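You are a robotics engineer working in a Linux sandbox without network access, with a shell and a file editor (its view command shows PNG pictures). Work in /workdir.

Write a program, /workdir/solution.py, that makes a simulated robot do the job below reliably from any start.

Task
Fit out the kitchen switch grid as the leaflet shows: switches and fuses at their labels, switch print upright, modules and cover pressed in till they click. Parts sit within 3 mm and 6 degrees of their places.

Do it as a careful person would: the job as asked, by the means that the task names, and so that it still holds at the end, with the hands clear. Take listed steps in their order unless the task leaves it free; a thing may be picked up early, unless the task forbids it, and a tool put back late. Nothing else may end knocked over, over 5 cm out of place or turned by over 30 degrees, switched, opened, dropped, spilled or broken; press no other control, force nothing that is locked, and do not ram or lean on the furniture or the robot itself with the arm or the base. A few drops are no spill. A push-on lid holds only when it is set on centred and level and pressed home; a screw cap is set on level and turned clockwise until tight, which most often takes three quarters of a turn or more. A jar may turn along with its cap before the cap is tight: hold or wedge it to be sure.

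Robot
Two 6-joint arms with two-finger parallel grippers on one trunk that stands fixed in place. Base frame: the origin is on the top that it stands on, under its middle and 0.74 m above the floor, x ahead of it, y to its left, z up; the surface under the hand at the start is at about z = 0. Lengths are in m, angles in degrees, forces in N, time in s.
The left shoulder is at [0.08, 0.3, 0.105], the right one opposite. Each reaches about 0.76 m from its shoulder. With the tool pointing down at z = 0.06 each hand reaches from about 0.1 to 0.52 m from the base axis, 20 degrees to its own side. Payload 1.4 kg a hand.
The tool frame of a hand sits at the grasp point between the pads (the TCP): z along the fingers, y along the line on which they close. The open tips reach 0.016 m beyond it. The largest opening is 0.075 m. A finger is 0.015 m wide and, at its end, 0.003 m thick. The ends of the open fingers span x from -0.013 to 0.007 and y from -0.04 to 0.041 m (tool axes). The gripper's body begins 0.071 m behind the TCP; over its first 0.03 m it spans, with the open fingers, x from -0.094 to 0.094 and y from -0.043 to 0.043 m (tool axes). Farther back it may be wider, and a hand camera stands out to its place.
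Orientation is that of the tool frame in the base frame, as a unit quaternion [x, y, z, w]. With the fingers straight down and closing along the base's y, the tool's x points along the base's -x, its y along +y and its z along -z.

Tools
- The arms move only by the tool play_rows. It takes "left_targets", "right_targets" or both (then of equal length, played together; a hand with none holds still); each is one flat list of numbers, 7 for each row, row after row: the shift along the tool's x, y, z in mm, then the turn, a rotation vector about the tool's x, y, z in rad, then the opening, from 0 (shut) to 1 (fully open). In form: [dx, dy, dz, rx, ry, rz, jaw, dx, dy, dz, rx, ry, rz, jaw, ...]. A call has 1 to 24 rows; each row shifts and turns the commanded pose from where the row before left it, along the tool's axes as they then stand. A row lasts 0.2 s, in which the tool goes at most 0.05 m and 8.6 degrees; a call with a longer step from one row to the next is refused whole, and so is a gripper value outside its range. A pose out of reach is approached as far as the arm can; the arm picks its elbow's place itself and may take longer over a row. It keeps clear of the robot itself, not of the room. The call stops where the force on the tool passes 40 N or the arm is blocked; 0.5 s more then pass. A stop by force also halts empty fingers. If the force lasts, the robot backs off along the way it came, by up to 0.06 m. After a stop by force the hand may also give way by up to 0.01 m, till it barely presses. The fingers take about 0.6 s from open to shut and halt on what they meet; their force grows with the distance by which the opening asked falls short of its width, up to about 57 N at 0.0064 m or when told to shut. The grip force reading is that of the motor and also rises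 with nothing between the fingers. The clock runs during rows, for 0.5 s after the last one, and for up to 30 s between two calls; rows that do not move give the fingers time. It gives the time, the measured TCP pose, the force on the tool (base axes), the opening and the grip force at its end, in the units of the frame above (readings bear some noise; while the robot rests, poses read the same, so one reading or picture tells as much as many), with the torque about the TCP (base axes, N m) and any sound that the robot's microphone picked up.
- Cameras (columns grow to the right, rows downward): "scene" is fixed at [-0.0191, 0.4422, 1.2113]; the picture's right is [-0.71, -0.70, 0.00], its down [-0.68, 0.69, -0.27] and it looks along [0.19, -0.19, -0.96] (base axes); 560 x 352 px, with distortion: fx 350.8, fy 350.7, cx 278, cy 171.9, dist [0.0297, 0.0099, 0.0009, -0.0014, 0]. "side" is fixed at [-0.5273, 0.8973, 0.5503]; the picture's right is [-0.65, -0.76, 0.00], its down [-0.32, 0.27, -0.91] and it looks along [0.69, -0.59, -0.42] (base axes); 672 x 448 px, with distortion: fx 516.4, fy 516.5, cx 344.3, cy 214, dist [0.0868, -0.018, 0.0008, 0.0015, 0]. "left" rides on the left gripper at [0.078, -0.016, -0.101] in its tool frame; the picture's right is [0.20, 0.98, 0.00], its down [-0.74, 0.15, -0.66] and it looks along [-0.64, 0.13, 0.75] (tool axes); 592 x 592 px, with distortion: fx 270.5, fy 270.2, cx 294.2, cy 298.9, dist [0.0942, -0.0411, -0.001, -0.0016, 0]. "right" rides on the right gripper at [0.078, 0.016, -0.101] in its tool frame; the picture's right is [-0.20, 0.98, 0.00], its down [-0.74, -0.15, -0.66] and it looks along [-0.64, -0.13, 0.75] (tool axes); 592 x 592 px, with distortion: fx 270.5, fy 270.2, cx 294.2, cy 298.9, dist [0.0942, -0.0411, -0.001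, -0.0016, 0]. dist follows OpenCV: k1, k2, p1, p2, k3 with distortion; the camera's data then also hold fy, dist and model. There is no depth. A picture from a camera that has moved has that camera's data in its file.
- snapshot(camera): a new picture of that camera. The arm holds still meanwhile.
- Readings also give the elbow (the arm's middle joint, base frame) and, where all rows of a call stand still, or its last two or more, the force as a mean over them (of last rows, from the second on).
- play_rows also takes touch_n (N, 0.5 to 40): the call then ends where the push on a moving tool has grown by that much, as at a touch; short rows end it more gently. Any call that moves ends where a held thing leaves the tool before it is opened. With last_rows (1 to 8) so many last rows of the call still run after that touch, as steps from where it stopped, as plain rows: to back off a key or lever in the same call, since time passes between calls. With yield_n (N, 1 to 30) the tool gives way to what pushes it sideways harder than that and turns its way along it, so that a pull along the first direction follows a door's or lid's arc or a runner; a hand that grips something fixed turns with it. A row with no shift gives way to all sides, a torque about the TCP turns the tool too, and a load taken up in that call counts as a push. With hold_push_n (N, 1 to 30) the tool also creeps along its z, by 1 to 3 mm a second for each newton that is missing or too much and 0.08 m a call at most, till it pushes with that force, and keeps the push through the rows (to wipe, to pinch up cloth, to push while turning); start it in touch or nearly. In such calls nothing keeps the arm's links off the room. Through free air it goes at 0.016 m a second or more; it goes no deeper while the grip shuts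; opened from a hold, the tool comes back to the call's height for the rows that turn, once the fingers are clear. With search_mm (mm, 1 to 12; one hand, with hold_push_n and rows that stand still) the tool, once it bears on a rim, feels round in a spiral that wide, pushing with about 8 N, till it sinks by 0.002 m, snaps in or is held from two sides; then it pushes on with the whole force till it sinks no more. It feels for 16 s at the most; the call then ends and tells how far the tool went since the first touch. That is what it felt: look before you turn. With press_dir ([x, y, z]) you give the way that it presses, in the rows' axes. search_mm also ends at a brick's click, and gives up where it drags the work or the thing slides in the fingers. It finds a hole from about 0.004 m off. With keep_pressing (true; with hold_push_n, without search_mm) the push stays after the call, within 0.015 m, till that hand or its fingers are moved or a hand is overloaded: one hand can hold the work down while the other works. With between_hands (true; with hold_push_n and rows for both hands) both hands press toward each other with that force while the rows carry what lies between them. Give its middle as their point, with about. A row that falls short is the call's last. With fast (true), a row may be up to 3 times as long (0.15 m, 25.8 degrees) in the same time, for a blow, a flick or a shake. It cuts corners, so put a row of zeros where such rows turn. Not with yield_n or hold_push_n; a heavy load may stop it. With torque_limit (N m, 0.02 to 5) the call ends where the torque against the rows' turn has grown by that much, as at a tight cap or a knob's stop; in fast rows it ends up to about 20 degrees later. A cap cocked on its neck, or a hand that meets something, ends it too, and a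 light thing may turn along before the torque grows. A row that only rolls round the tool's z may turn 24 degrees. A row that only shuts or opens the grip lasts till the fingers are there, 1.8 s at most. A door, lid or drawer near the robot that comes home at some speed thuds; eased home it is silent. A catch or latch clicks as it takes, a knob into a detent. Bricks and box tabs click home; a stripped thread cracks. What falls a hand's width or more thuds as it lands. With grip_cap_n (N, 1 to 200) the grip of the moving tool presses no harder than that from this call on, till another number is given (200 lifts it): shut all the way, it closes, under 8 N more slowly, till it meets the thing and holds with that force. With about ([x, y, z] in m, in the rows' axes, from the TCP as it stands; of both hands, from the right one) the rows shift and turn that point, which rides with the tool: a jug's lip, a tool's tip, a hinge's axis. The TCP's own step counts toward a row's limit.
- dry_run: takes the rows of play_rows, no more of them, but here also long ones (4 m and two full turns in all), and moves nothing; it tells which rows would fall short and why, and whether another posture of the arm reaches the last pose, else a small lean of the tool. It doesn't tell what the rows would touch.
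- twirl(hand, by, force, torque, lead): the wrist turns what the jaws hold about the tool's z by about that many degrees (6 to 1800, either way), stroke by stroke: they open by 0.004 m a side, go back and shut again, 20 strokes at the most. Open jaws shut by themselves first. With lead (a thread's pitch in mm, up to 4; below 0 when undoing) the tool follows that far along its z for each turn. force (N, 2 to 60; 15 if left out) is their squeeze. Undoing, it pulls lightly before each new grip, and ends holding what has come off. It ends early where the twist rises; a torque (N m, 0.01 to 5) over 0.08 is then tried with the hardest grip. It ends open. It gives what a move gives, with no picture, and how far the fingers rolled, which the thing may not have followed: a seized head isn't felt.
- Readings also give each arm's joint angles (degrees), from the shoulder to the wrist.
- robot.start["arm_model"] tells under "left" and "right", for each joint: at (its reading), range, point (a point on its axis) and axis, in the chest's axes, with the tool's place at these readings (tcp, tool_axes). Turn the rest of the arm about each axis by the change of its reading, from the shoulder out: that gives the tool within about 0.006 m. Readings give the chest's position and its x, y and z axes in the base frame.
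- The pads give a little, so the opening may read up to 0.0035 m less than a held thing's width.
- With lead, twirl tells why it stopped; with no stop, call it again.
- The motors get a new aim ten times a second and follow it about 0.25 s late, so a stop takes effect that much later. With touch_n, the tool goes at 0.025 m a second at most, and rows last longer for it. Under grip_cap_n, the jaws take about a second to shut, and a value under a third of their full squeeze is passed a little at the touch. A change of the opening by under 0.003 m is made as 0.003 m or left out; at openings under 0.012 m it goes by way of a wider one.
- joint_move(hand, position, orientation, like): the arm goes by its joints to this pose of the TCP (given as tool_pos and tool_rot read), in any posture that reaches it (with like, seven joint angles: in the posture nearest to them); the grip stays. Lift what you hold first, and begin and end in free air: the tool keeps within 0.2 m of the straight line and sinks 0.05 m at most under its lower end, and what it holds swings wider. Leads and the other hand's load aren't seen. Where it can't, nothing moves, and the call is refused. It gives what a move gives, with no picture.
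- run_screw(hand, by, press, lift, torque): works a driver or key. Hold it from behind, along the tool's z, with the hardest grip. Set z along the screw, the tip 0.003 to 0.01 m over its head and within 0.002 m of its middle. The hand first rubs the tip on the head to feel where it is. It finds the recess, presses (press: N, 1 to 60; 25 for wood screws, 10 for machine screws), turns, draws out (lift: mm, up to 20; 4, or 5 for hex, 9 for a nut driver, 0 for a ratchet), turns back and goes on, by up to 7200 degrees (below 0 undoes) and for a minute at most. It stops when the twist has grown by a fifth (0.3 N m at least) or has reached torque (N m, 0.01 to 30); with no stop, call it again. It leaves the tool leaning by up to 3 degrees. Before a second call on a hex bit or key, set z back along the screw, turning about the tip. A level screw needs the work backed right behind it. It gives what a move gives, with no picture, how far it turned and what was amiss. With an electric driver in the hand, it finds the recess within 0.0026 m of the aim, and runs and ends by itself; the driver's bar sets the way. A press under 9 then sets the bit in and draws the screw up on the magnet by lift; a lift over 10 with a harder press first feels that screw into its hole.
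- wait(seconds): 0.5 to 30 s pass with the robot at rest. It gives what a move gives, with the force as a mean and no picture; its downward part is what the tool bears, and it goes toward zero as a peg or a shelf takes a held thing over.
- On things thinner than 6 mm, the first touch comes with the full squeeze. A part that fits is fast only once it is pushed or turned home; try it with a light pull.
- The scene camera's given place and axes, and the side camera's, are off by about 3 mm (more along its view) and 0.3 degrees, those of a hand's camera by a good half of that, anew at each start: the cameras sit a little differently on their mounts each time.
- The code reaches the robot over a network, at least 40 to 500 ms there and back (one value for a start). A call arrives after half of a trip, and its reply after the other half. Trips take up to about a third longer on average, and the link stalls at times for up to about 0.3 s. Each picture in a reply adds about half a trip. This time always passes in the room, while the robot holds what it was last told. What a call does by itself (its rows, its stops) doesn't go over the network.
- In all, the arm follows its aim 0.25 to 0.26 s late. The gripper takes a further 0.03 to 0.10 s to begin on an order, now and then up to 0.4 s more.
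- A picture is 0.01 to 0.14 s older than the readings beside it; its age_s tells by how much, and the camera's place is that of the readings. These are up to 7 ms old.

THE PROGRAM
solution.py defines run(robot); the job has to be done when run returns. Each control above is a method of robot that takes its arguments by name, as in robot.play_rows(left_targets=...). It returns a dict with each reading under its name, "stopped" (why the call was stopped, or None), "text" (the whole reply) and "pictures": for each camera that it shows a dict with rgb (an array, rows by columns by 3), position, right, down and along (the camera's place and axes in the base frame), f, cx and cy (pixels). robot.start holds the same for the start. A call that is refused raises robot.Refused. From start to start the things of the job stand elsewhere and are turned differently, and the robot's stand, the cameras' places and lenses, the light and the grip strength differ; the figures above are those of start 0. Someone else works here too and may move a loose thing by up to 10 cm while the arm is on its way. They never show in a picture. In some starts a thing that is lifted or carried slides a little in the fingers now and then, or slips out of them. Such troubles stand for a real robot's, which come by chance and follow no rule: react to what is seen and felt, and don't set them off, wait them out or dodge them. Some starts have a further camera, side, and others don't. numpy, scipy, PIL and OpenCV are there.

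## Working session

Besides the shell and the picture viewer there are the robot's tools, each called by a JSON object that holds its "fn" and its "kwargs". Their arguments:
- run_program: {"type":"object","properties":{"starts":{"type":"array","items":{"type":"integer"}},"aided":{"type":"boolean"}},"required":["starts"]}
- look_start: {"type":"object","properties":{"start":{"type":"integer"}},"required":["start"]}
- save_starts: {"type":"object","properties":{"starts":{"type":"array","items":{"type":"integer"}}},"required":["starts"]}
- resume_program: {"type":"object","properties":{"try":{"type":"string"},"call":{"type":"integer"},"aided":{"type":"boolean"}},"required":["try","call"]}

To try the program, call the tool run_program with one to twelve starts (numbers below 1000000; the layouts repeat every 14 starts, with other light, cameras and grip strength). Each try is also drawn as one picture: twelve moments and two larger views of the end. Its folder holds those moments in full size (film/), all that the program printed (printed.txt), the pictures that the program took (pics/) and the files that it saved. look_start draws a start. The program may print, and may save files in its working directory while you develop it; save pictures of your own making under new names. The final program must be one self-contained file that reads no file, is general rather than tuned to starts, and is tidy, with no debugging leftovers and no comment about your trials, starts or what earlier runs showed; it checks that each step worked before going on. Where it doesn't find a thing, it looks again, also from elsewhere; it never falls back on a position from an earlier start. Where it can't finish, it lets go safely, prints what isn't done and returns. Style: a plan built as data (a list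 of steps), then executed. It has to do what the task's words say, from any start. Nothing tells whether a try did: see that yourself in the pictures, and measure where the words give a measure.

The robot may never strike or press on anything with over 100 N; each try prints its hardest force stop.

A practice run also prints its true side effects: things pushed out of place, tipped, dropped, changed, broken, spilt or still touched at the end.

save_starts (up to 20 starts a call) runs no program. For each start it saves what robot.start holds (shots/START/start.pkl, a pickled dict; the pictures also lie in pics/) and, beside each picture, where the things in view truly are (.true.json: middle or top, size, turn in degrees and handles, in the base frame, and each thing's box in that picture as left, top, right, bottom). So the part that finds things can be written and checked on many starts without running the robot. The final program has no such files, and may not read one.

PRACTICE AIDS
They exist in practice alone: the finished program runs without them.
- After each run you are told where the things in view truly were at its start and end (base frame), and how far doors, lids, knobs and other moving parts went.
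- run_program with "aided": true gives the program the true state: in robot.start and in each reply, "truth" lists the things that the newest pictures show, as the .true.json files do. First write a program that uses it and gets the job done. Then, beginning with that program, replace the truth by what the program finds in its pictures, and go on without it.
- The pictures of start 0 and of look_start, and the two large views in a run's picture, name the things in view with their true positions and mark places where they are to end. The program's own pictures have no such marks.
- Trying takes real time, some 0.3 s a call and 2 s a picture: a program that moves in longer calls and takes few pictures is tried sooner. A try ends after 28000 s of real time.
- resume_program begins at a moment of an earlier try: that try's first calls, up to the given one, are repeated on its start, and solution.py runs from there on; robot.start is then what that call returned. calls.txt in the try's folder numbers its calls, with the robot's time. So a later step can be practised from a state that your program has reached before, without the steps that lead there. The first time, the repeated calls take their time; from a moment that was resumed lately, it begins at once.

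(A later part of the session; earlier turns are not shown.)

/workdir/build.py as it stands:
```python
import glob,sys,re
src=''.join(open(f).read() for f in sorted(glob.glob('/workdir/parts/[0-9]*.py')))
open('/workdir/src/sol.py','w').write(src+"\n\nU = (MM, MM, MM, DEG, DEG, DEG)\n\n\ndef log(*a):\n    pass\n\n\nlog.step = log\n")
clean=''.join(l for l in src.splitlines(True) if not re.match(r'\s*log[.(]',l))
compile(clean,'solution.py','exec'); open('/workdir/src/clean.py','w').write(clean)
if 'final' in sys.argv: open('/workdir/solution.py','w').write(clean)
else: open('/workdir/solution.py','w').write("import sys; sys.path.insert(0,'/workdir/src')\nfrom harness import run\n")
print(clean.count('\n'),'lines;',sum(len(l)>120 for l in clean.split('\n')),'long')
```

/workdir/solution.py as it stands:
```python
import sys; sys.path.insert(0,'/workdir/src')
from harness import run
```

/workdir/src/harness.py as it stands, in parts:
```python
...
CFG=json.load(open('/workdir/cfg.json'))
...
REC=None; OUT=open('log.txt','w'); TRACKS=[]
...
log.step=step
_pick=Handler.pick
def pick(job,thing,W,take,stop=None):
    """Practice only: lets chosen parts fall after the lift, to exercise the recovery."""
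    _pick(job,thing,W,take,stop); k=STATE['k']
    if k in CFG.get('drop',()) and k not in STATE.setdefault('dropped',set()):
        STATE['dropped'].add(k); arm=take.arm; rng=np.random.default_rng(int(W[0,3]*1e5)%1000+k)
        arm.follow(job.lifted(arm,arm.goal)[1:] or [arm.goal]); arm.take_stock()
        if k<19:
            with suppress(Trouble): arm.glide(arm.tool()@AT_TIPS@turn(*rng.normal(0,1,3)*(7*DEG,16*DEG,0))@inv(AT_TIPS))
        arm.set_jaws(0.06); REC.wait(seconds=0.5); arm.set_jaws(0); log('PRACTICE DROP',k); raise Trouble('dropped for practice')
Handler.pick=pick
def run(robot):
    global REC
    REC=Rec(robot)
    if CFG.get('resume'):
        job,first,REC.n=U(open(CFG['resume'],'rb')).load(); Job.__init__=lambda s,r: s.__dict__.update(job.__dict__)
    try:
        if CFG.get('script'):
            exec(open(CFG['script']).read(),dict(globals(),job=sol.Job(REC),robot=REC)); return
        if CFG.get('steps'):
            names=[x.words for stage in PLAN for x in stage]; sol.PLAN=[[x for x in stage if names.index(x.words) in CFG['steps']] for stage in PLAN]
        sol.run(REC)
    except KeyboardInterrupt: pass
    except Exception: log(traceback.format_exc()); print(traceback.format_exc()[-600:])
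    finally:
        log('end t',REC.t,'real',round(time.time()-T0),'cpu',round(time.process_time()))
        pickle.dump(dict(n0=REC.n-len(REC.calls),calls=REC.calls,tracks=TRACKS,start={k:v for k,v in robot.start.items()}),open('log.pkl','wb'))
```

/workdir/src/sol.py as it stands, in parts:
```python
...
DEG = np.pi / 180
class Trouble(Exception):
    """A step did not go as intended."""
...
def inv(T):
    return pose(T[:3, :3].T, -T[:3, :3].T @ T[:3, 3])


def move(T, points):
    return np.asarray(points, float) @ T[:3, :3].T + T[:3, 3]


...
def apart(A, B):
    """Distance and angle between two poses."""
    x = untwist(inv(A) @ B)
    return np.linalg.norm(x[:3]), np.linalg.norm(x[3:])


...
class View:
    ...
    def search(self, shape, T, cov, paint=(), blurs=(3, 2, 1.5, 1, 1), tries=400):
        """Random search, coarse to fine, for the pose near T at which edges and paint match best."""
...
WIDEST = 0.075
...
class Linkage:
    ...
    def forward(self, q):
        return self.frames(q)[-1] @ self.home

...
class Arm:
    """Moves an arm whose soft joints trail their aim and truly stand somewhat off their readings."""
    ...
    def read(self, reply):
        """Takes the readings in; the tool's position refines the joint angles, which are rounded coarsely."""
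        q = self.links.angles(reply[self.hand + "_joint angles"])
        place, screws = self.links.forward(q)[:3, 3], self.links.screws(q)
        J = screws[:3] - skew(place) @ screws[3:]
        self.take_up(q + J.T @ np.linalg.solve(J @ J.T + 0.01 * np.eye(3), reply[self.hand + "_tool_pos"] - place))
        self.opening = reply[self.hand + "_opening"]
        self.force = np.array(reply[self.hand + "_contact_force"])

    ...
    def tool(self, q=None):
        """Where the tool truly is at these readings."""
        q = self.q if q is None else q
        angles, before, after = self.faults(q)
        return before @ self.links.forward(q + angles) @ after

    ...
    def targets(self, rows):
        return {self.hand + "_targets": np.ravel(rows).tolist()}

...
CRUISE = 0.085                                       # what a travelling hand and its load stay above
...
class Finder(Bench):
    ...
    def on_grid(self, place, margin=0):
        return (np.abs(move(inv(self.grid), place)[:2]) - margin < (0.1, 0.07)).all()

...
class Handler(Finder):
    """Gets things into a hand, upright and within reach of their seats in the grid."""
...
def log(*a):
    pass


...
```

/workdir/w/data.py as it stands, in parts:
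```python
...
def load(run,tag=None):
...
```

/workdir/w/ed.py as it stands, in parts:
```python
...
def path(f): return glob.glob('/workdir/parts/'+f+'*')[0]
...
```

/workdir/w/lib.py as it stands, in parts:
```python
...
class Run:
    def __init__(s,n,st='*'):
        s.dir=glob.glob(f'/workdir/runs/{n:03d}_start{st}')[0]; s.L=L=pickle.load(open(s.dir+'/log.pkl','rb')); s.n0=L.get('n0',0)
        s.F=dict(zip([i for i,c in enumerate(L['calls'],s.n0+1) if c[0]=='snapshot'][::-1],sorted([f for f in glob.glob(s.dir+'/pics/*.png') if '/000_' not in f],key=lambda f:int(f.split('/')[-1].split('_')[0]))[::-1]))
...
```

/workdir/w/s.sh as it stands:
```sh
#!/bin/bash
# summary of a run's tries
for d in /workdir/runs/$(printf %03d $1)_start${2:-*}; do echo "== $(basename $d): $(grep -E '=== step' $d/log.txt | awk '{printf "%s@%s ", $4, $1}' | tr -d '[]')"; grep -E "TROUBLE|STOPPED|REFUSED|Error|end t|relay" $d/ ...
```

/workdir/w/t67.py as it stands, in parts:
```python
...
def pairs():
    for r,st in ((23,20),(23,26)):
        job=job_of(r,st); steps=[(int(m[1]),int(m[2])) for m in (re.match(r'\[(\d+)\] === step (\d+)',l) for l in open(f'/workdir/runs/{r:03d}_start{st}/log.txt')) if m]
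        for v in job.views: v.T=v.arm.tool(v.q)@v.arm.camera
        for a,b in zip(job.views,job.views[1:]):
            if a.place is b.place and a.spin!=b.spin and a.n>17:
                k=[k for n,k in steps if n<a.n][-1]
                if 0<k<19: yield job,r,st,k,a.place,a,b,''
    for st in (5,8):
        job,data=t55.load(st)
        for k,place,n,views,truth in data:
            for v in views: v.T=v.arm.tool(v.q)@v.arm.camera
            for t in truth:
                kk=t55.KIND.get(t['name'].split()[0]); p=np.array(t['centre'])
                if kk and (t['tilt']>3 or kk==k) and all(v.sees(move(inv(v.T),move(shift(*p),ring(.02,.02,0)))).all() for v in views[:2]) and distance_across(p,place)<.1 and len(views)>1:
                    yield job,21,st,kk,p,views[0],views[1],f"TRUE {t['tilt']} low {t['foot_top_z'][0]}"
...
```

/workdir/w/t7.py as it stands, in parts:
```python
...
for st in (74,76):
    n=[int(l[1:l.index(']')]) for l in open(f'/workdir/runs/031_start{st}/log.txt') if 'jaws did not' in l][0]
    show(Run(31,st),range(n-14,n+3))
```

View /workdir/runs/035_start121/film.png

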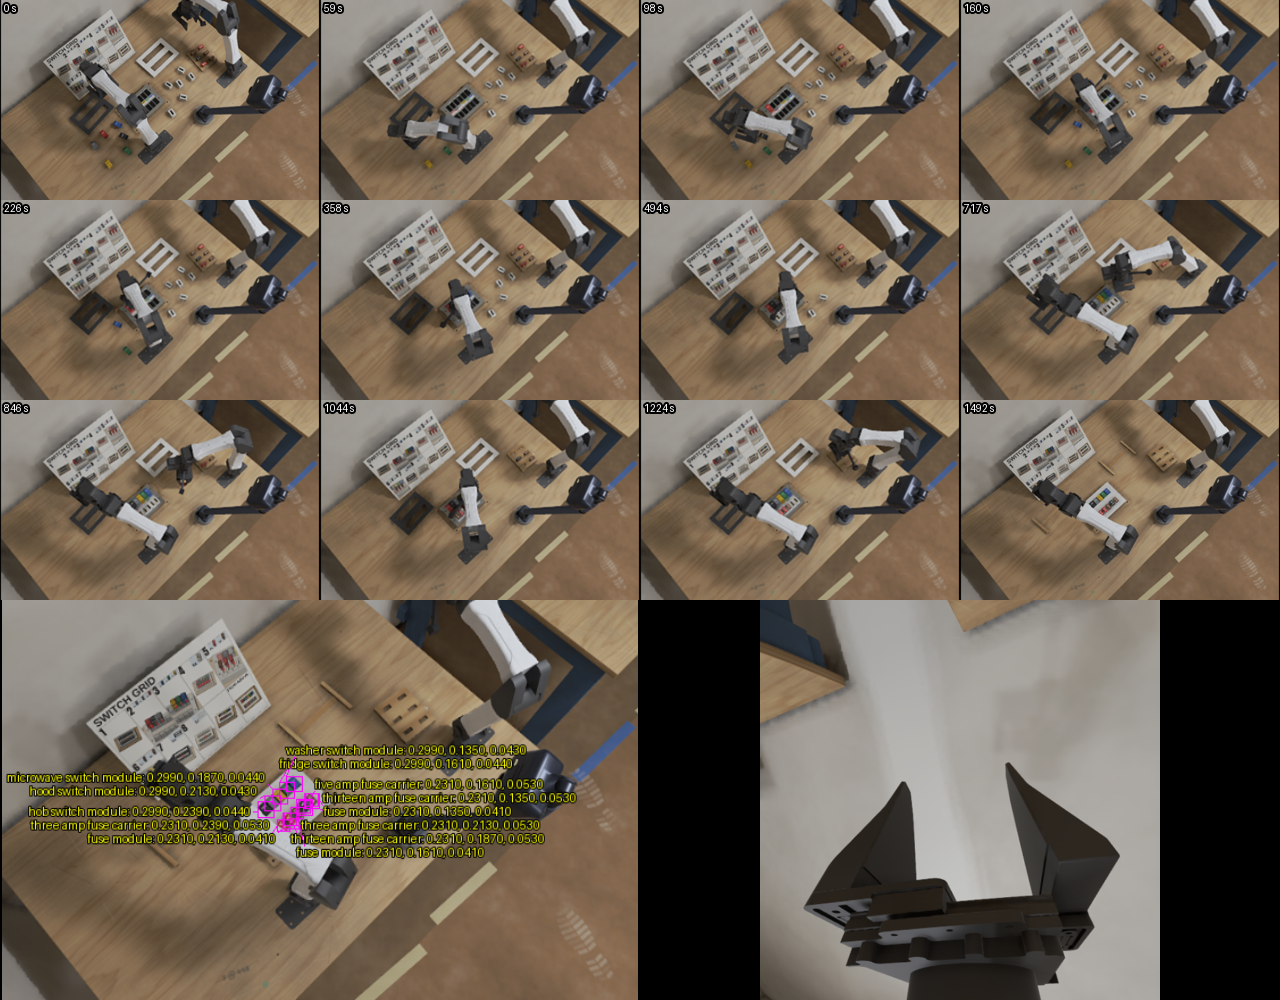

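```bash
cd /workdir/w && cat > t12.py <<'EOF'
from lib import *
import re
tot=0; steps=0
for d in sorted(glob.glob('/workdir/runs/0[1-9]*_start*')):
    if not os.path.exists(d+'/log.pkl'): continue
    txt=open(d+'/log.txt').read()
    n=len(set(re.findall(r'=== step (\d+)',txt))); steps+=n
    ev=[int(m.group(1)) for m in re.finditer(r'\[(\d+)\] STOPPED.*held thing left',txt)]
    if not ev: continue
    L=pickle.load(open(d+'/log.pkl','rb')); n0=L.get('n0',0)
    g=re.findall(r'grid \[([^\]]*)\]',' '.join(l for l in txt.split('\n') if 'errors' in l))
    if not g: continue
    g=np.array(g[-1].split(),float)
    for e in ev:
        name,k,c=L['calls'][e-1-n0]; h=[x for x in ('left','right') if x+'_targets' in k][0]
        st=re.findall(r'=== step (\d+)',txt[:txt.index(f'[{e}] STOPPED')])[-1]
        p=np.array(c[h+'_tool_pos'])*1000
        print(os.path.basename(d),'step',st,e,re.search(r'row \d+',c['stopped']).group(0),'of',len(k[h+'_targets'])//7,(p-g*(1,1,0)).round(),'ON' if (np.abs(p-g)[:2]<(80,110)).all() else '')
print(steps/21)
EOF
python t12.py
```

```text
020_start20 step 2 64 row 4 of 19 [-143.  102.  126.] 
020_start26 step 8 268 row 6 of 21 [ -51. -232.  130.] 
027_start40 step 19 675 row 6 of 24 [ -55. -237.  104.] 
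027_start41 step 6 197 row 8 of 18 [ 16. 101. 124.] ON
028_start46 step 20 769 row 5 of 20 [ 164. -317.  112.] 
034_start76 step 9 164 row 4 of 4 [ -46. -186.   75.] 
034_start76 step 9 367 row 6 of 24 [ -62. -274.  130.] 
035_start118 step 9 481 row 7 of 24 [  31. -232.  127.] 
035_start119 step 6 193 row 6 of 20 [ 46. 139. 131.] 
42.523809523809526
```

```bash
cd /workdir && python - <<'EOF'
s=open('src/harness.py').read()
a=s.index("_pick=Handler.pick"); b=s.index("def run(robot):")
s=s[:a]+'''_pick=Handler.pick
def pick(job,thing,W,take,stop=None):
    """Practice only: lets chosen parts fall on the way, to exercise the recovery."""
    _pick(job,thing,W,take,stop); k=STATE['k']
    rng=np.random.default_rng(int(W[0,3]*1e6)%10000+k)
    if k not in STATE.setdefault('dropped',set()):
        STATE['dropped'].add(k)
        if k in CFG.get('drop',()) or rng.random()<CFG.get('p_drop',0): STATE['armed']=int(rng.integers(*CFG.get('rows',(3,9)))),job
Handler.pick=pick
_play=Arm.play
def play(arm,aims):
    if not STATE['armed'] or len(aims)<6: return _play(arm,aims)
    (n,job),STATE['armed']=STATE['armed'],None; rows=[]; last=arm.aim
    for aim in aims:
        distance,angle=apart(arm.links.forward(last),arm.links.forward(aim))
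        count=int(max(distance/0.035,angle/(6.5*DEG),np.abs(aim-last).max()/(7*DEG)))+1
        qs=np.linspace(last,aim,count+1); rows+=list(zip(arm.rows(qs),qs[1:])); last=aim
    if CFG.get('on_grid'):
        on=[i for i,(r,q) in enumerate(rows) if job.on_grid(arm.tool(q)[:3,3]) and move(arm.tool(q),arm.outline)[:,2].min()>CRUISE-.003]
        if on: n=on[n%len(on)]+2
    rows=rows[:min(n,len(rows)-2)]; jaw=(arm.opening+0.012)/WIDEST
    R=[r for r,q in rows]; R[-1][6]=jaw; R+=[np.r_[np.zeros(6),jaw]]*2+[np.zeros(7)]*4
    for i in range(0,len(R),24): arm.read(REC.play_rows(**arm.targets(R[i:i+24])))
    arm.aim,arm.goal,arm.slack,arm.adrift=rows[-1][1],arm.q,np.zeros(6),True
    log('PRACTICE DROP',STATE['k'],n,arm.tool()[:3,3]*1000,'in grid frame',move(inv(job.grid),arm.tool()[:3,3])*1000); raise Trouble('dropped for practice')
Arm.play=play
'''+s[b:]
open('src/harness.py','w').write(s)
EOF
sed -i 's/grep -E "TROUBLE|STOPPED|REFUSED|Error|end t|relay"/grep -E "${PAT:-TROUBLE|REFUSED|Error|end t|PRACTICE}"/' w/s.sh
echo '{"p_drop":0.33}' > cfg.json; python build.py
```

```text
2054 lines; 0 long
```

{"fn": "run_program", "kwargs": {"starts": [122,123,124,125,126,127]}}

```text
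start 122: the program ran to its end; ended at 3636 s after 1522 calls; force stops 0; side effects: none; picture: runs/036_start122/film.png
truly, at the start (base frame, m): thirteen amp fuse carrier middle [0.157, -0.147, 0.023], turned -161.0 degrees; three amp fuse carrier middle [0.095, -0.106, 0.023], turned -161.0 degrees; three amp fuse carrier middle [0.2, -0.132, 0.023], turned -161.0 degrees; thirteen amp fuse carrier middle [0.182, -0.077, 0.023], turned -161.0 degrees; five amp fuse carrier middle [0.138, -0.092, 0.023], turned -161.0 degrees; thirteen amp fuse carrier middle [0.113, -0.161, 0.023], turned -161.0 degrees; locking frame middle [0.428, 0.62, 0.018], turned -86.0 degrees; oven switch module middle [0.302, 0.539, 0.019], turned -74.0 degrees; hob switch module middle [0.114, 0.487, 0.019], turned -128.0 degrees; hood switch module middle [0.306, 0.656, 0.019], turned -100.0 degrees; microwave switch module middle [0.1, 0.57, 0.019], turned -114.0 degrees; fridge switch module middle [0.18, 0.543, 0.019], turned -75.0 degrees; washer switch module middle [0.399, 0.442, 0.019], turned -121.0 degrees; fuse module middle [0.197, 0.123, 0.017], turned -113.0 degrees; fuse module middle [0.114, 0.134, 0.017], turned -77.0 degrees; fuse module middle [0.093, 0.068, 0.017], turned -61.0 degrees
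truly, at the end (base frame, m): thirteen amp fuse carrier middle [0.231, 0.287, 0.053], turned -90.0 degrees; three amp fuse carrier middle [0.231, 0.313, 0.053], turned 90.0 degrees; three amp fuse carrier middle [0.231, 0.339, 0.053], turned 90.0 degrees; thirteen amp fuse carrier middle [0.231, 0.235, 0.054], turned 90.0 degrees; five amp fuse carrier middle [0.231, 0.261, 0.053], turned 90.0 degrees; thirteen amp fuse carrier middle [0.231, 0.365, 0.053], turned 90.0 degrees; locking frame middle [0.265, 0.3, 0.049], turned 90.0 degrees; oven switch module middle [0.299, 0.365, 0.043], turned -90.0 degrees; hob switch module middle [0.299, 0.339, 0.043], turned -90.0 degrees; hood switch module middle [0.299, 0.313, 0.043], turned -90.0 degrees; microwave switch module middle [0.299, 0.287, 0.043], turned -90.0 degrees; fridge switch module middle [0.299, 0.261, 0.043], turned -90.0 degrees; washer switch module middle [0.299, 0.235, 0.043], turned -90.0 degrees; fuse module middle [0.231, 0.287, 0.041], turned 89.0 degrees; fuse module middle [0.231, 0.261, 0.041], turned 90.0 degrees; fuse module middle [0.231, 0.235, 0.042], turned -91.0 degrees
Could not yet fit the hob switch: dropped for practice
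Could not yet fit the fridge switch: dropped for practice
Could not yet fit the microwave's fuse module: dropped for practice
Could not yet fit the fridge's fuse module: dropped for practice
Could not yet fit the oven's 13 A fuse carrier: dropped for practice
Could not yet fit the hob's 3 A fuse carrier: dropped for practice
Could not yet fit the fridge's 5 A fuse carrier: dropped for practice
Could not yet fit the washer's 13 A fuse carrier: the jaws did not close on the 13 A fuse carrier
Could not yet fit the fridge's 5 A fuse carrier: the jaws did not close on the 5 A fuse carrier
Could not yet fit the washer's 13 A fuse carrier: the jaws did not close on the 13 A fuse carrier
Could not yet fit the fridge's 5 A fuse carrier: the jaws did not close on the 5 A fuse carrier
Could not yet fit the washer's 13 A fuse carrier: the 13 A fuse carrier is not to be seen
Could not yet fit the fridge's 5 A fuse carrier: the 5 A fuse carrier is not to be seen
Could not yet fit the washer's 13 A fuse carrier: there is no way to bring the 13 A fuse carrier within reach
Could not yet fit the washer's 13 A fuse carrier: the jaws did not close on the 13 A fuse carrier
Could not yet lay the locking frame on: dropped for practice
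Could not yet press the cover on: dropped for practice
The grid is fitted out.

start 123: the program ran to its end; ended at 2870 s after 1256 calls; force stops 0; side effects: sg fuse0 on the floor; picture: runs/036_start123/film.png
truly, at the start (base frame, m): thirteen amp fuse carrier middle [0.172, -0.169, 0.023], turned -177.0 degrees; three amp fuse carrier middle [0.123, -0.114, 0.023], turned -177.0 degrees; three amp fuse carrier middle [0.218, -0.167, 0.023], turned -177.0 degrees; thirteen amp fuse carrier middle [0.215, -0.109, 0.023], turned -177.0 degrees; five amp fuse carrier middle [0.169, -0.112, 0.023], turned -177.0 degrees; thirteen amp fuse carrier middle [0.127, -0.172, 0.023], turned -177.0 degrees; locking frame middle [0.419, 0.557, 0.018], turned -78.0 degrees; oven switch module middle [0.288, 0.545, 0.019], turned -89.0 degrees; hob switch module middle [0.12, 0.46, 0.019], turned -75.0 degrees; hood switch module middle [0.263, 0.65, 0.019], turned -89.0 degrees; microwave switch module middle [0.074, 0.525, 0.019], turned -116.0 degrees; fridge switch module middle [0.209, 0.477, 0.019], turned -63.0 degrees; washer switch module middle [0.282, 0.466, 0.019], turned -88.0 degrees; fuse module middle [0.089, 0.136, 0.017], turned -115.0 degrees; fuse module middle [0.125, 0.039, 0.017], turned -76.0 degrees; fuse module middle [0.188, -0.044, 0.017], turned -93.0 degrees
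truly, at the end (base frame, m): thirteen amp fuse carrier middle [0.232, 0.047, -0.733], turned 6.0 degrees; three amp fuse carrier middle [0.231, 0.313, 0.053], turned -90.0 degrees; three amp fuse carrier middle [0.231, 0.339, 0.053], turned 90.0 degrees; thirteen amp fuse carrier middle [0.231, 0.287, 0.053], turned 90.0 degrees; five amp fuse carrier middle [0.231, 0.261, 0.053], turned 90.0 degrees; thirteen amp fuse carrier middle [0.231, 0.365, 0.053], turned 90.0 degrees; locking frame middle [0.419, 0.557, 0.018], turned -78.0 degrees; oven switch module middle [0.299, 0.365, 0.044], turned -90.0 degrees; hob switch module middle [0.299, 0.339, 0.044], turned -90.0 degrees; hood switch module middle [0.299, 0.313, 0.043], turned -90.0 degrees; microwave switch module middle [0.299, 0.287, 0.044], turned -90.0 degrees; fridge switch module middle [0.299, 0.261, 0.043], turned -90.0 degrees; washer switch module middle [0.299, 0.235, 0.043], turned -91.0 degrees; fuse module middle [0.231, 0.339, 0.041], turned -90.0 degrees; fuse module middle [0.231, 0.365, 0.041], turned 90.0 degrees; fuse module middle [0.231, 0.261, 0.041], turned -90.0 degrees
Could not yet fit the microwave switch: dropped for practice
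Could not yet fit the washer's fuse module: dropped for practice
Could not yet fit the oven's 13 A fuse carrier: dropped for practice
Could not yet fit the hood's 3 A fuse carrier: dropped for practice
Could not yet fit the microwave's 13 A fuse carrier: there is no way to bring the 13 A fuse carrier within reach
Could not yet fit the washer's 13 A fuse carrier: there is no way to bring the 13 A fuse carrier within reach
Could not yet fit the microwave's 13 A fuse carrier: dropped for practice
Could not yet fit the washer's 13 A fuse carrier: dropped for practice
Could not yet fit the microwave's 13 A fuse carrier: the 13 A fuse carrier has slid in the fingers
Could not yet fit the washer's 13 A fuse carrier: the 13 A fuse carrier is not to be seen
Could not yet fit the washer's 13 A fuse carrier: the 13 A fuse carrier is not to be seen
Could not yet fit the washer's 13 A fuse carrier: the 13 A fuse carrier is not to be seen
Could not yet fit the washer's 13 A fuse carrier: there is no way to bring the 13 A fuse carrier within reach
Could not yet fit the washer's 13 A fuse carrier: the jaws did not close on the 13 A fuse carrier
Could not yet fit the washer's 13 A fuse carrier: the 13 A fuse carrier is no longer where it was
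Not done: fit the washer's 13 A fuse carrier; lay the locking frame on; press the cover on

start 124: the program ran to its end; ended at 1992 s after 1011 calls; force stops 0; side effects: none; picture: runs/036_start124/film.png
truly, at the start (base frame, m): thirteen amp fuse carrier middle [0.232, -0.156, 0.023], turned 176.0 degrees; three amp fuse carrier middle [0.19, -0.095, 0.023], turned 176.0 degrees; three amp fuse carrier middle [0.277, -0.16, 0.023], turned 176.0 degrees; thirteen amp fuse carrier middle [0.282, -0.102, 0.023], turned 176.0 degrees; five amp fuse carrier middle [0.236, -0.098, 0.023], turned 176.0 degrees; thirteen amp fuse carrier middle [0.186, -0.152, 0.023], turned 176.0 degrees; locking frame middle [0.476, 0.59, 0.018], turned -56.0 degrees; oven switch module middle [0.272, 0.554, 0.019], turned -59.0 degrees; hob switch module middle [0.172, 0.485, 0.019], turned -96.0 degrees; hood switch module middle [0.272, 0.631, 0.019], turned -84.0 degrees; microwave switch module middle [0.123, 0.54, 0.019], turned -97.0 degrees; fridge switch module middle [0.097, 0.434, 0.019], turned -114.0 degrees; washer switch module middle [0.246, 0.493, 0.019], turned -73.0 degrees; fuse module middle [0.127, 0.178, 0.017], turned -92.0 degrees; fuse module middle [0.138, 0.11, 0.017], turned -55.0 degrees; fuse module middle [0.124, 0.044, 0.017], turned -87.0 degrees
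truly, at the end (base frame, m): thirteen amp fuse carrier middle [0.231, 0.235, 0.053], turned -89.0 degrees; three amp fuse carrier middle [0.231, 0.313, 0.053], turned 90.0 degrees; three amp fuse carrier middle [0.231, 0.339, 0.053], turned -90.0 degrees; thirteen amp fuse carrier middle [0.231, 0.365, 0.053], turned -90.0 degrees; five amp fuse carrier middle [0.231, 0.261, 0.053], turned -90.0 degrees; thirteen amp fuse carrier middle [0.231, 0.286, 0.053], turned -90.0 degrees; locking frame middle [0.266, 0.299, 0.049], turned -90.0 degrees; oven switch module middle [0.299, 0.365, 0.043], turned -90.0 degrees; hob switch module middle [0.299, 0.339, 0.043], turned -90.0 degrees; hood switch module middle [0.299, 0.313, 0.043], turned -90.0 degrees; microwave switch module middle [0.299, 0.287, 0.043], turned -90.0 degrees; fridge switch module middle [0.299, 0.261, 0.043], turned -90.0 degrees; washer switch module middle [0.299, 0.235, 0.043], turned -90.0 degrees; fuse module middle [0.231, 0.235, 0.041], turned -90.0 degrees; fuse module middle [0.231, 0.261, 0.041], turned -90.0 degrees; fuse module middle [0.231, 0.313, 0.041], turned 90.0 degrees
Could not yet fit the microwave switch: dropped for practice
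Could not yet fit the oven's fuse module: dropped for practice
Could not yet fit the hob's fuse module: dropped for practice
Could not yet fit the microwave's fuse module: dropped for practice
Could not yet lay the locking frame on: dropped for practice
The grid is fitted out.

start 125: the program ran to its end; ended at 2341 s after 1159 calls; force stops 0; side effects: none; picture: runs/036_start125/film.png
truly, at the start (base frame, m): thirteen amp fuse carrier middle [0.239, -0.152, 0.023], turned 176.0 degrees; three amp fuse carrier middle [0.197, -0.09, 0.023], turned 176.0 degrees; three amp fuse carrier middle [0.285, -0.155, 0.023], turned 176.0 degrees; thirteen amp fuse carrier middle [0.289, -0.097, 0.023], turned 176.0 degrees; five amp fuse carrier middle [0.243, -0.094, 0.023], turned 176.0 degrees; thirteen amp fuse carrier middle [0.193, -0.148, 0.023], turned 176.0 degrees; locking frame middle [0.434, 0.559, 0.018], turned -86.0 degrees; oven switch module middle [0.309, 0.548, 0.019], turned -69.0 degrees; hob switch module middle [0.108, 0.449, 0.019], turned -62.0 degrees; hood switch module middle [0.305, 0.644, 0.019], turned -81.0 degrees; microwave switch module middle [0.083, 0.499, 0.019], turned -88.0 degrees; fridge switch module middle [0.143, 0.573, 0.019], turned -57.0 degrees; washer switch module middle [0.23, 0.49, 0.019], turned -78.0 degrees; fuse module middle [0.11, 0.124, 0.017], turned -130.0 degrees; fuse module middle [0.153, 0.046, 0.017], turned -113.0 degrees; fuse module middle [0.196, -0.024, 0.017], turned -71.0 degrees
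truly, at the end (base frame, m): thirteen amp fuse carrier middle [0.231, 0.287, 0.053], turned 91.0 degrees; three amp fuse carrier middle [0.231, 0.339, 0.053], turned 90.0 degrees; three amp fuse carrier middle [0.231, 0.313, 0.053], turned -90.0 degrees; thirteen amp fuse carrier middle [0.231, 0.235, 0.053], turned 90.0 degrees; five amp fuse carrier middle [0.231, 0.261, 0.053], turned -90.0 degrees; thirteen amp fuse carrier middle [0.231, 0.365, 0.053], turned -90.0 degrees; locking frame middle [0.265, 0.3, 0.049], turned -90.0 degrees; oven switch module middle [0.299, 0.365, 0.043], turned -90.0 degrees; hob switch module middle [0.299, 0.339, 0.043], turned -89.0 degrees; hood switch module middle [0.299, 0.313, 0.043], turned -90.0 degrees; microwave switch module middle [0.299, 0.287, 0.044], turned -90.0 degrees; fridge switch module middle [0.299, 0.261, 0.043], turned -89.0 degrees; washer switch module middle [0.299, 0.235, 0.043], turned -90.0 degrees; fuse module middle [0.231, 0.365, 0.041], turned 90.0 degrees; fuse module middle [0.231, 0.339, 0.041], turned 89.0 degrees; fuse module middle [0.231, 0.261, 0.041], turned -90.0 degrees
Could not yet fit the oven switch: dropped for practice
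Could not yet fit the hob switch: the hob switch is no longer where it was
Could not yet fit the hob switch: dropped for practice
Could not yet fit the microwave switch: dropped for practice
Could not yet fit the fridge switch: dropped for practice
Could not yet fit the oven's fuse module: dropped for practice
Could not yet fit the hood's fuse module: dropped for practice
Could not yet fit the microwave's 13 A fuse carrier: dropped for practice
Could not yet lay the locking frame on: dropped for practice
The grid is fitted out.

start 126: the program ran to its end; ended at 2047 s after 1182 calls; force stops 0; side effects: none; picture: runs/036_start126/film.png
truly, at the start (base frame, m): thirteen amp fuse carrier middle [0.137, -0.158, 0.023], turned 155.0 degrees; three amp fuse carrier middle [0.12, -0.086, 0.023], turned 155.0 degrees; three amp fuse carrier middle [0.179, -0.178, 0.023], turned 155.0 degrees; thirteen amp fuse carrier middle [0.204, -0.125, 0.023], turned 155.0 degrees; five amp fuse carrier middle [0.162, -0.106, 0.023], turned 155.0 degrees; thirteen amp fuse carrier middle [0.096, -0.139, 0.023], turned 155.0 degrees; locking frame middle [0.435, 0.607, 0.018], turned -96.0 degrees; oven switch module middle [0.404, 0.425, 0.019], turned -103.0 degrees; hob switch module middle [0.126, 0.485, 0.019], turned -70.0 degrees; hood switch module middle [0.313, 0.568, 0.019], turned -93.0 degrees; microwave switch module middle [0.239, 0.651, 0.019], turned -51.0 degrees; fridge switch module middle [0.109, 0.542, 0.019], turned -113.0 degrees; washer switch module middle [0.317, 0.462, 0.019], turned -87.0 degrees; fuse module middle [0.119, 0.2, 0.017], turned -62.0 degrees; fuse module middle [0.156, 0.06, 0.017], turned -78.0 degrees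; fuse module middle [0.09, 0.076, 0.017], turned -81.0 degrees
truly, at the end (base frame, m): thirteen amp fuse carrier middle [0.231, 0.235, 0.053], turned 90.0 degrees; three amp fuse carrier middle [0.231, 0.313, 0.053], turned -90.0 degrees; three amp fuse carrier middle [0.231, 0.339, 0.053], turned -90.0 degrees; thirteen amp fuse carrier middle [0.231, 0.365, 0.053], turned -90.0 degrees; five amp fuse carrier middle [0.231, 0.261, 0.053], turned -90.0 degrees; thirteen amp fuse carrier middle [0.231, 0.287, 0.053], turned 90.0 degrees; locking frame middle [0.265, 0.3, 0.049], turned 90.0 degrees; oven switch module middle [0.299, 0.365, 0.043], turned -90.0 degrees; hob switch module middle [0.299, 0.339, 0.044], turned -89.0 degrees; hood switch module middle [0.299, 0.313, 0.044], turned -90.0 degrees; microwave switch module middle [0.299, 0.287, 0.043], turned -90.0 degrees; fridge switch module middle [0.299, 0.261, 0.043], turned -90.0 degrees; washer switch module middle [0.299, 0.235, 0.043], turned -90.0 degrees; fuse module middle [0.231, 0.287, 0.041], turned -90.0 degrees; fuse module middle [0.231, 0.313, 0.041], turned -90.0 degrees; fuse module middle [0.231, 0.365, 0.041], turned 90.0 degrees
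Could not yet fit the washer switch: dropped for practice
Could not yet fit the oven's fuse module: dropped for practice
Could not yet fit the hob's fuse module: dropped for practice
Could not yet fit the microwave's 13 A fuse carrier: dropped for practice
Could not yet fit the fridge's 5 A fuse carrier: dropped for practice
Could not yet fit the washer's 13 A fuse carrier: dropped for practice
Could not yet lay the locking frame on: dropped for practice
The grid is fitted out.

start 127: the program ran to its end; ended at 2435 s after 1157 calls; force stops 0; side effects: none; picture: runs/036_start127/film.png
truly, at the start (base frame, m): thirteen amp fuse carrier middle [0.197, -0.149, 0.023], turned -151.0 degrees; three amp fuse carrier middle [0.128, -0.121, 0.023], turned -151.0 degrees; three amp fuse carrier middle [0.237, -0.127, 0.023], turned -151.0 degrees; thirteen amp fuse carrier middle [0.208, -0.076, 0.023], turned -151.0 degrees; five amp fuse carrier middle [0.168, -0.099, 0.023], turned -151.0 degrees; thirteen amp fuse carrier middle [0.156, -0.172, 0.023], turned -151.0 degrees; locking frame middle [0.418, 0.538, 0.018], turned -82.0 degrees; oven switch module middle [0.291, 0.548, 0.019], turned -98.0 degrees; hob switch module middle [0.192, 0.499, 0.019], turned -95.0 degrees; hood switch module middle [0.289, 0.644, 0.019], turned -93.0 degrees; microwave switch module middle [0.124, 0.524, 0.019], turned -111.0 degrees; fridge switch module middle [0.099, 0.464, 0.019], turned -94.0 degrees; washer switch module middle [0.258, 0.505, 0.019], turned -91.0 degrees; fuse module middle [0.112, 0.142, 0.017], turned -118.0 degrees; fuse module middle [0.155, 0.057, 0.017], turned -110.0 degrees; fuse module middle [0.217, 0.006, 0.017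], turned -81.0 degrees
truly, at the end (base frame, m): thirteen amp fuse carrier middle [0.231, 0.287, 0.053], turned 90.0 degrees; three amp fuse carrier middle [0.231, 0.313, 0.053], turned 90.0 degrees; three amp fuse carrier middle [0.231, 0.339, 0.053], turned -89.0 degrees; thirteen amp fuse carrier middle [0.231, 0.365, 0.053], turned -90.0 degrees; five amp fuse carrier middle [0.231, 0.261, 0.053], turned 90.0 degrees; thirteen amp fuse carrier middle [0.231, 0.235, 0.053], turned -90.0 degrees; locking frame middle [0.265, 0.3, 0.049], turned -90.0 degrees; oven switch module middle [0.299, 0.365, 0.043], turned -90.0 degrees; hob switch module middle [0.299, 0.339, 0.043], turned -90.0 degrees; hood switch module middle [0.299, 0.313, 0.043], turned -90.0 degrees; microwave switch module middle [0.299, 0.287, 0.044], turned -90.0 degrees; fridge switch module middle [0.299, 0.261, 0.043], turned -90.0 degrees; washer switch module middle [0.299, 0.235, 0.043], turned -90.0 degrees; fuse module middle [0.231, 0.235, 0.041], turned 90.0 degrees; fuse module middle [0.231, 0.261, 0.041], turned 90.0 degrees; fuse module middle [0.231, 0.287, 0.041], turned 90.0 degrees
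Could not yet fit the microwave switch: dropped for practice
Could not yet fit the washer switch: dropped for practice
Could not yet fit the oven's fuse module: dropped for practice
Could not yet fit the hob's fuse module: dropped for practice
Could not yet fit the oven's 13 A fuse carrier: the jaws did not close on the 13 A fuse carrier
Could not yet fit the hood's 3 A fuse carrier: dropped for practice
Could not yet fit the microwave's 13 A fuse carrier: dropped for practice
Could not yet fit the fridge's 5 A fuse carrier: dropped for practice
The grid is fitted out.
```

```bash
cd /workdir && w/s.sh 36 122 40 | cut -c1-150; w/s.sh 36 123 40 | cut -c1-150; w/s.sh 36 127 40 | cut -c1-150; grep -h "PRACTICE" runs/036_start12[456]/log.txt | cut -c1-120
```

```text
== 036_start122: 0@0 1@16 2@64 3@79 2@105 4@151 5@196 6@214 5@263 7@349 8@406 9@444 10@486 11@506 12@526 10@596 11@644 13@682 14@703 15@719 13@757 14@
[77] PRACTICE DROP 2 3 [109.36 486.81 113.93] in grid frame [-186.47 -152.04   68.59]
[77] TROUBLE dropped for practice
[212] PRACTICE DROP 5 3 [176.39 540.29 114.46] in grid frame [-238.88  -84.76   68.46]
[212] TROUBLE dropped for practice
[504] PRACTICE DROP 10 3 [198.12 128.34 112.89] in grid frame [173.72 -67.52  67.67]
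[504] TROUBLE dropped for practice
[524] PRACTICE DROP 11 7 [125.09 147.94 127.96] in grid frame [ 153.24 -140.26   82.69]
[524] TROUBLE dropped for practice
[701] PRACTICE DROP 13 4 [185.73 -74.27 123.41] in grid frame [376.32 -82.76  78.56]
[701] TROUBLE dropped for practice
[717] PRACTICE DROP 14 4 [225.54 -76.39 129.35] in grid frame [379.   -43.11  84.6 ]
[717] TROUBLE dropped for practice
[906] PRACTICE DROP 17 5 [154.41 -79.52 122.56] in grid frame [ 381.28 -114.27   77.76]
[906] TROUBLE dropped for practice
[926] TROUBLE the jaws did not close on the 13 A fuse carrier
[943] TROUBLE the jaws did not close on the 5 A fuse carrier
[966] TROUBLE the jaws did not close on the 13 A fuse carrier
[980] TROUBLE the jaws did not close on the 5 A fuse carrier
[1040] TROUBLE the 13 A fuse carrier is not to be seen
[1154] TROUBLE the 5 A fuse carrier is not to be seen
[1163] TROUBLE there is no way to bring the 13 A fuse carrier within reach
[1307] TROUBLE the jaws did not close on the 13 A fuse carrier
[1403] PRACTICE DROP 19 5 [419.7  599.94 107.05] in grid frame [-294.82  159.9    61.05]
[1403] TROUBLE dropped for practice
[1474] PRACTICE DROP 20 3 [428.53  26.42 103.68] in grid frame [278.56 161.94  58.84]
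[1474] TROUBLE dropped for practice
[1522] end t 3636.2 real 6701 cpu 1222
== 036_start123: 0@0 1@16 2@45 3@77 4@129 5@144 6@177 4@211 7@241 8@281 9@369 10@399 11@433 12@485 12@503 13@537 14@554 15@595 13@614 15@712 16@806 17
[142] PRACTICE DROP 4 3 [ 63.21 526.34 116.45] in grid frame [-222.67 -191.98   71.27]
[142] TROUBLE dropped for practice
[501] PRACTICE DROP 12 6 [268.01 150.44 131.14] in grid frame [156.51   7.51  85.79]
[501] TROUBLE dropped for practice
[552] PRACTICE DROP 13 8 [261.79 -24.9  130.86] in grid frame [331.85  -1.86  85.55]
[552] TROUBLE dropped for practice
[612] PRACTICE DROP 15 6 [ 160.19 -102.5   122.34] in grid frame [ 407.93 -104.48   77.28]
[612] TROUBLE dropped for practice
[824] TROUBLE there is no way to bring the 13 A fuse carrier within reach
[873] TROUBLE there is no way to bring the 13 A fuse carrier within reach
[895] PRACTICE DROP 16 5 [238.5  -67.42 107.78] in grid frame [374.13 -26.29  62.59]
[895] TROUBLE dropped for practice
[915] PRACTICE DROP 18 7 [ 172.06 -152.47  129.24] in grid frame [458.01 -94.18  84.22]
[915] TROUBLE dropped for practice
[937] TROUBLE the 13 A fuse carrier has slid in the fingers
[1040] TROUBLE the 13 A fuse carrier is not to be seen
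[1095] TROUBLE the 13 A fuse carrier is not to be seen
[1142] TROUBLE the 13 A fuse carrier is not to be seen
[1160] TROUBLE there is no way to bring the 13 A fuse carrier within reach
[1188] TROUBLE the jaws did not close on the 13 A fuse carrier
[1252] TROUBLE the 13 A fuse carrier is no longer where it was
[1256] end t 2870.4 real 5188 cpu 904
== 036_start127: 0@0 1@16 2@43 3@75 4@104 5@119 6@157 4@175 6@266 7@349 8@368 9@386 10@421 11@454 12@488 7@527 8@558 13@634 14@650 15@693 13@711 15@74
[117] PRACTICE DROP 4 8 [191.86 482.96 127.77] in grid frame [-177.09  -71.97   81.76]
[117] TROUBLE dropped for practice
[173] PRACTICE DROP 6 3 [253.46 506.03 114.7 ] in grid frame [-200.21  -10.04   68.94]
[173] TROUBLE dropped for practice
[366] PRACTICE DROP 7 4 [233.17 121.96 127.86] in grid frame [184.35 -28.53  82.63]
[366] TROUBLE dropped for practice
[384] PRACTICE DROP 8 3 [281.41  67.27 113.5 ] in grid frame [238.94  19.94  68.52]
[384] TROUBLE dropped for practice
[648] TROUBLE the jaws did not close on the 13 A fuse carrier
[709] PRACTICE DROP 15 8 [193.37 -67.96 139.03] in grid frame [374.12 -68.67  94.24]
[709] TROUBLE dropped for practice
[843] PRACTICE DROP 16 4 [228.95 -98.28 125.97] in grid frame [404.55 -32.98  81.54]
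[843] TROUBLE dropped for practice
[865] PRACTICE DROP 17 4 [173.31 -78.51 112.12] in grid frame [384.82 -88.61  67.48]
[865] TROUBLE dropped for practice
[1157] end t 2435.1 real 4594 cpu 693
[121] PRACTICE DROP 4 4 [126.5  536.8  130.83] in grid frame [-237.04 -141.25   85.95]
[290] PRACTICE DROP 7 8 [267.15 207.13 132.98] in grid frame [92.26  1.24 87.88]
[309] PRACTICE DROP 8 7 [248.44 138.36 133.53] in grid frame [161.21 -17.43  88.49]
[365] PRACTICE DROP 10 6 [210.43  11.67 132.57] in grid frame [288.   -55.39  87.42]
[902] PRACTICE DROP 19 4 [415.94 525.3  118.55] in grid frame [-225.61  149.4    73.41]
[30] PRACTICE DROP 1 5 [314.65 534.27 128.97] in grid frame [-233.3    48.5    84.79]
[135] PRACTICE DROP 2 5 [183.34 457.08 127.04] in grid frame [-154.99  -82.76   82.27]
[183] PRACTICE DROP 4 3 [ 84.03 499.29 116.62] in grid frame [-196.65 -182.23   71.52]
[200] PRACTICE DROP 5 6 [196.35 538.34 129.18] in grid frame [-236.15  -69.94   83.76]
[387] PRACTICE DROP 7 6 [213.59 147.7  128.91] in grid frame [154.07 -51.41  82.95]
[441] PRACTICE DROP 9 6 [232.76  31.56 137.37] in grid frame [270.17 -31.98  91.26]
[883] PRACTICE DROP 16 6 [269.86 -98.88 127.36] in grid frame [400.79   4.74  81.3 ]
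[1066] PRACTICE DROP 19 5 [430.23 511.97 115.81] in grid frame [-209.97  165.13   70.23]
[183] PRACTICE DROP 6 5 [333.64 426.59 128.92] in grid frame [-127.77   61.23   83.04]
[298] PRACTICE DROP 7 7 [229.65  66.5  131.68] in grid frame [233.17 -39.16  86.24]
[316] PRACTICE DROP 8 6 [216.11 156.73 130.4 ] in grid frame [143.09 -53.64  85.07]
[804] PRACTICE DROP 16 4 [ 114.65 -122.45  118.26] in grid frame [ 422.85 -153.67   73.43]
[822] PRACTICE DROP 17 7 [214.68 -25.91 124.84] in grid frame [325.49 -54.42  79.81]
[839] PRACTICE DROP 18 5 [ 165.78 -116.64  123.69] in grid frame [ 416.61 -102.55   78.79]
[1089] PRACTICE DROP 19 6 [423.51 536.89 101.8 ] in grid frame [-238.75  150.25   56.35]
```

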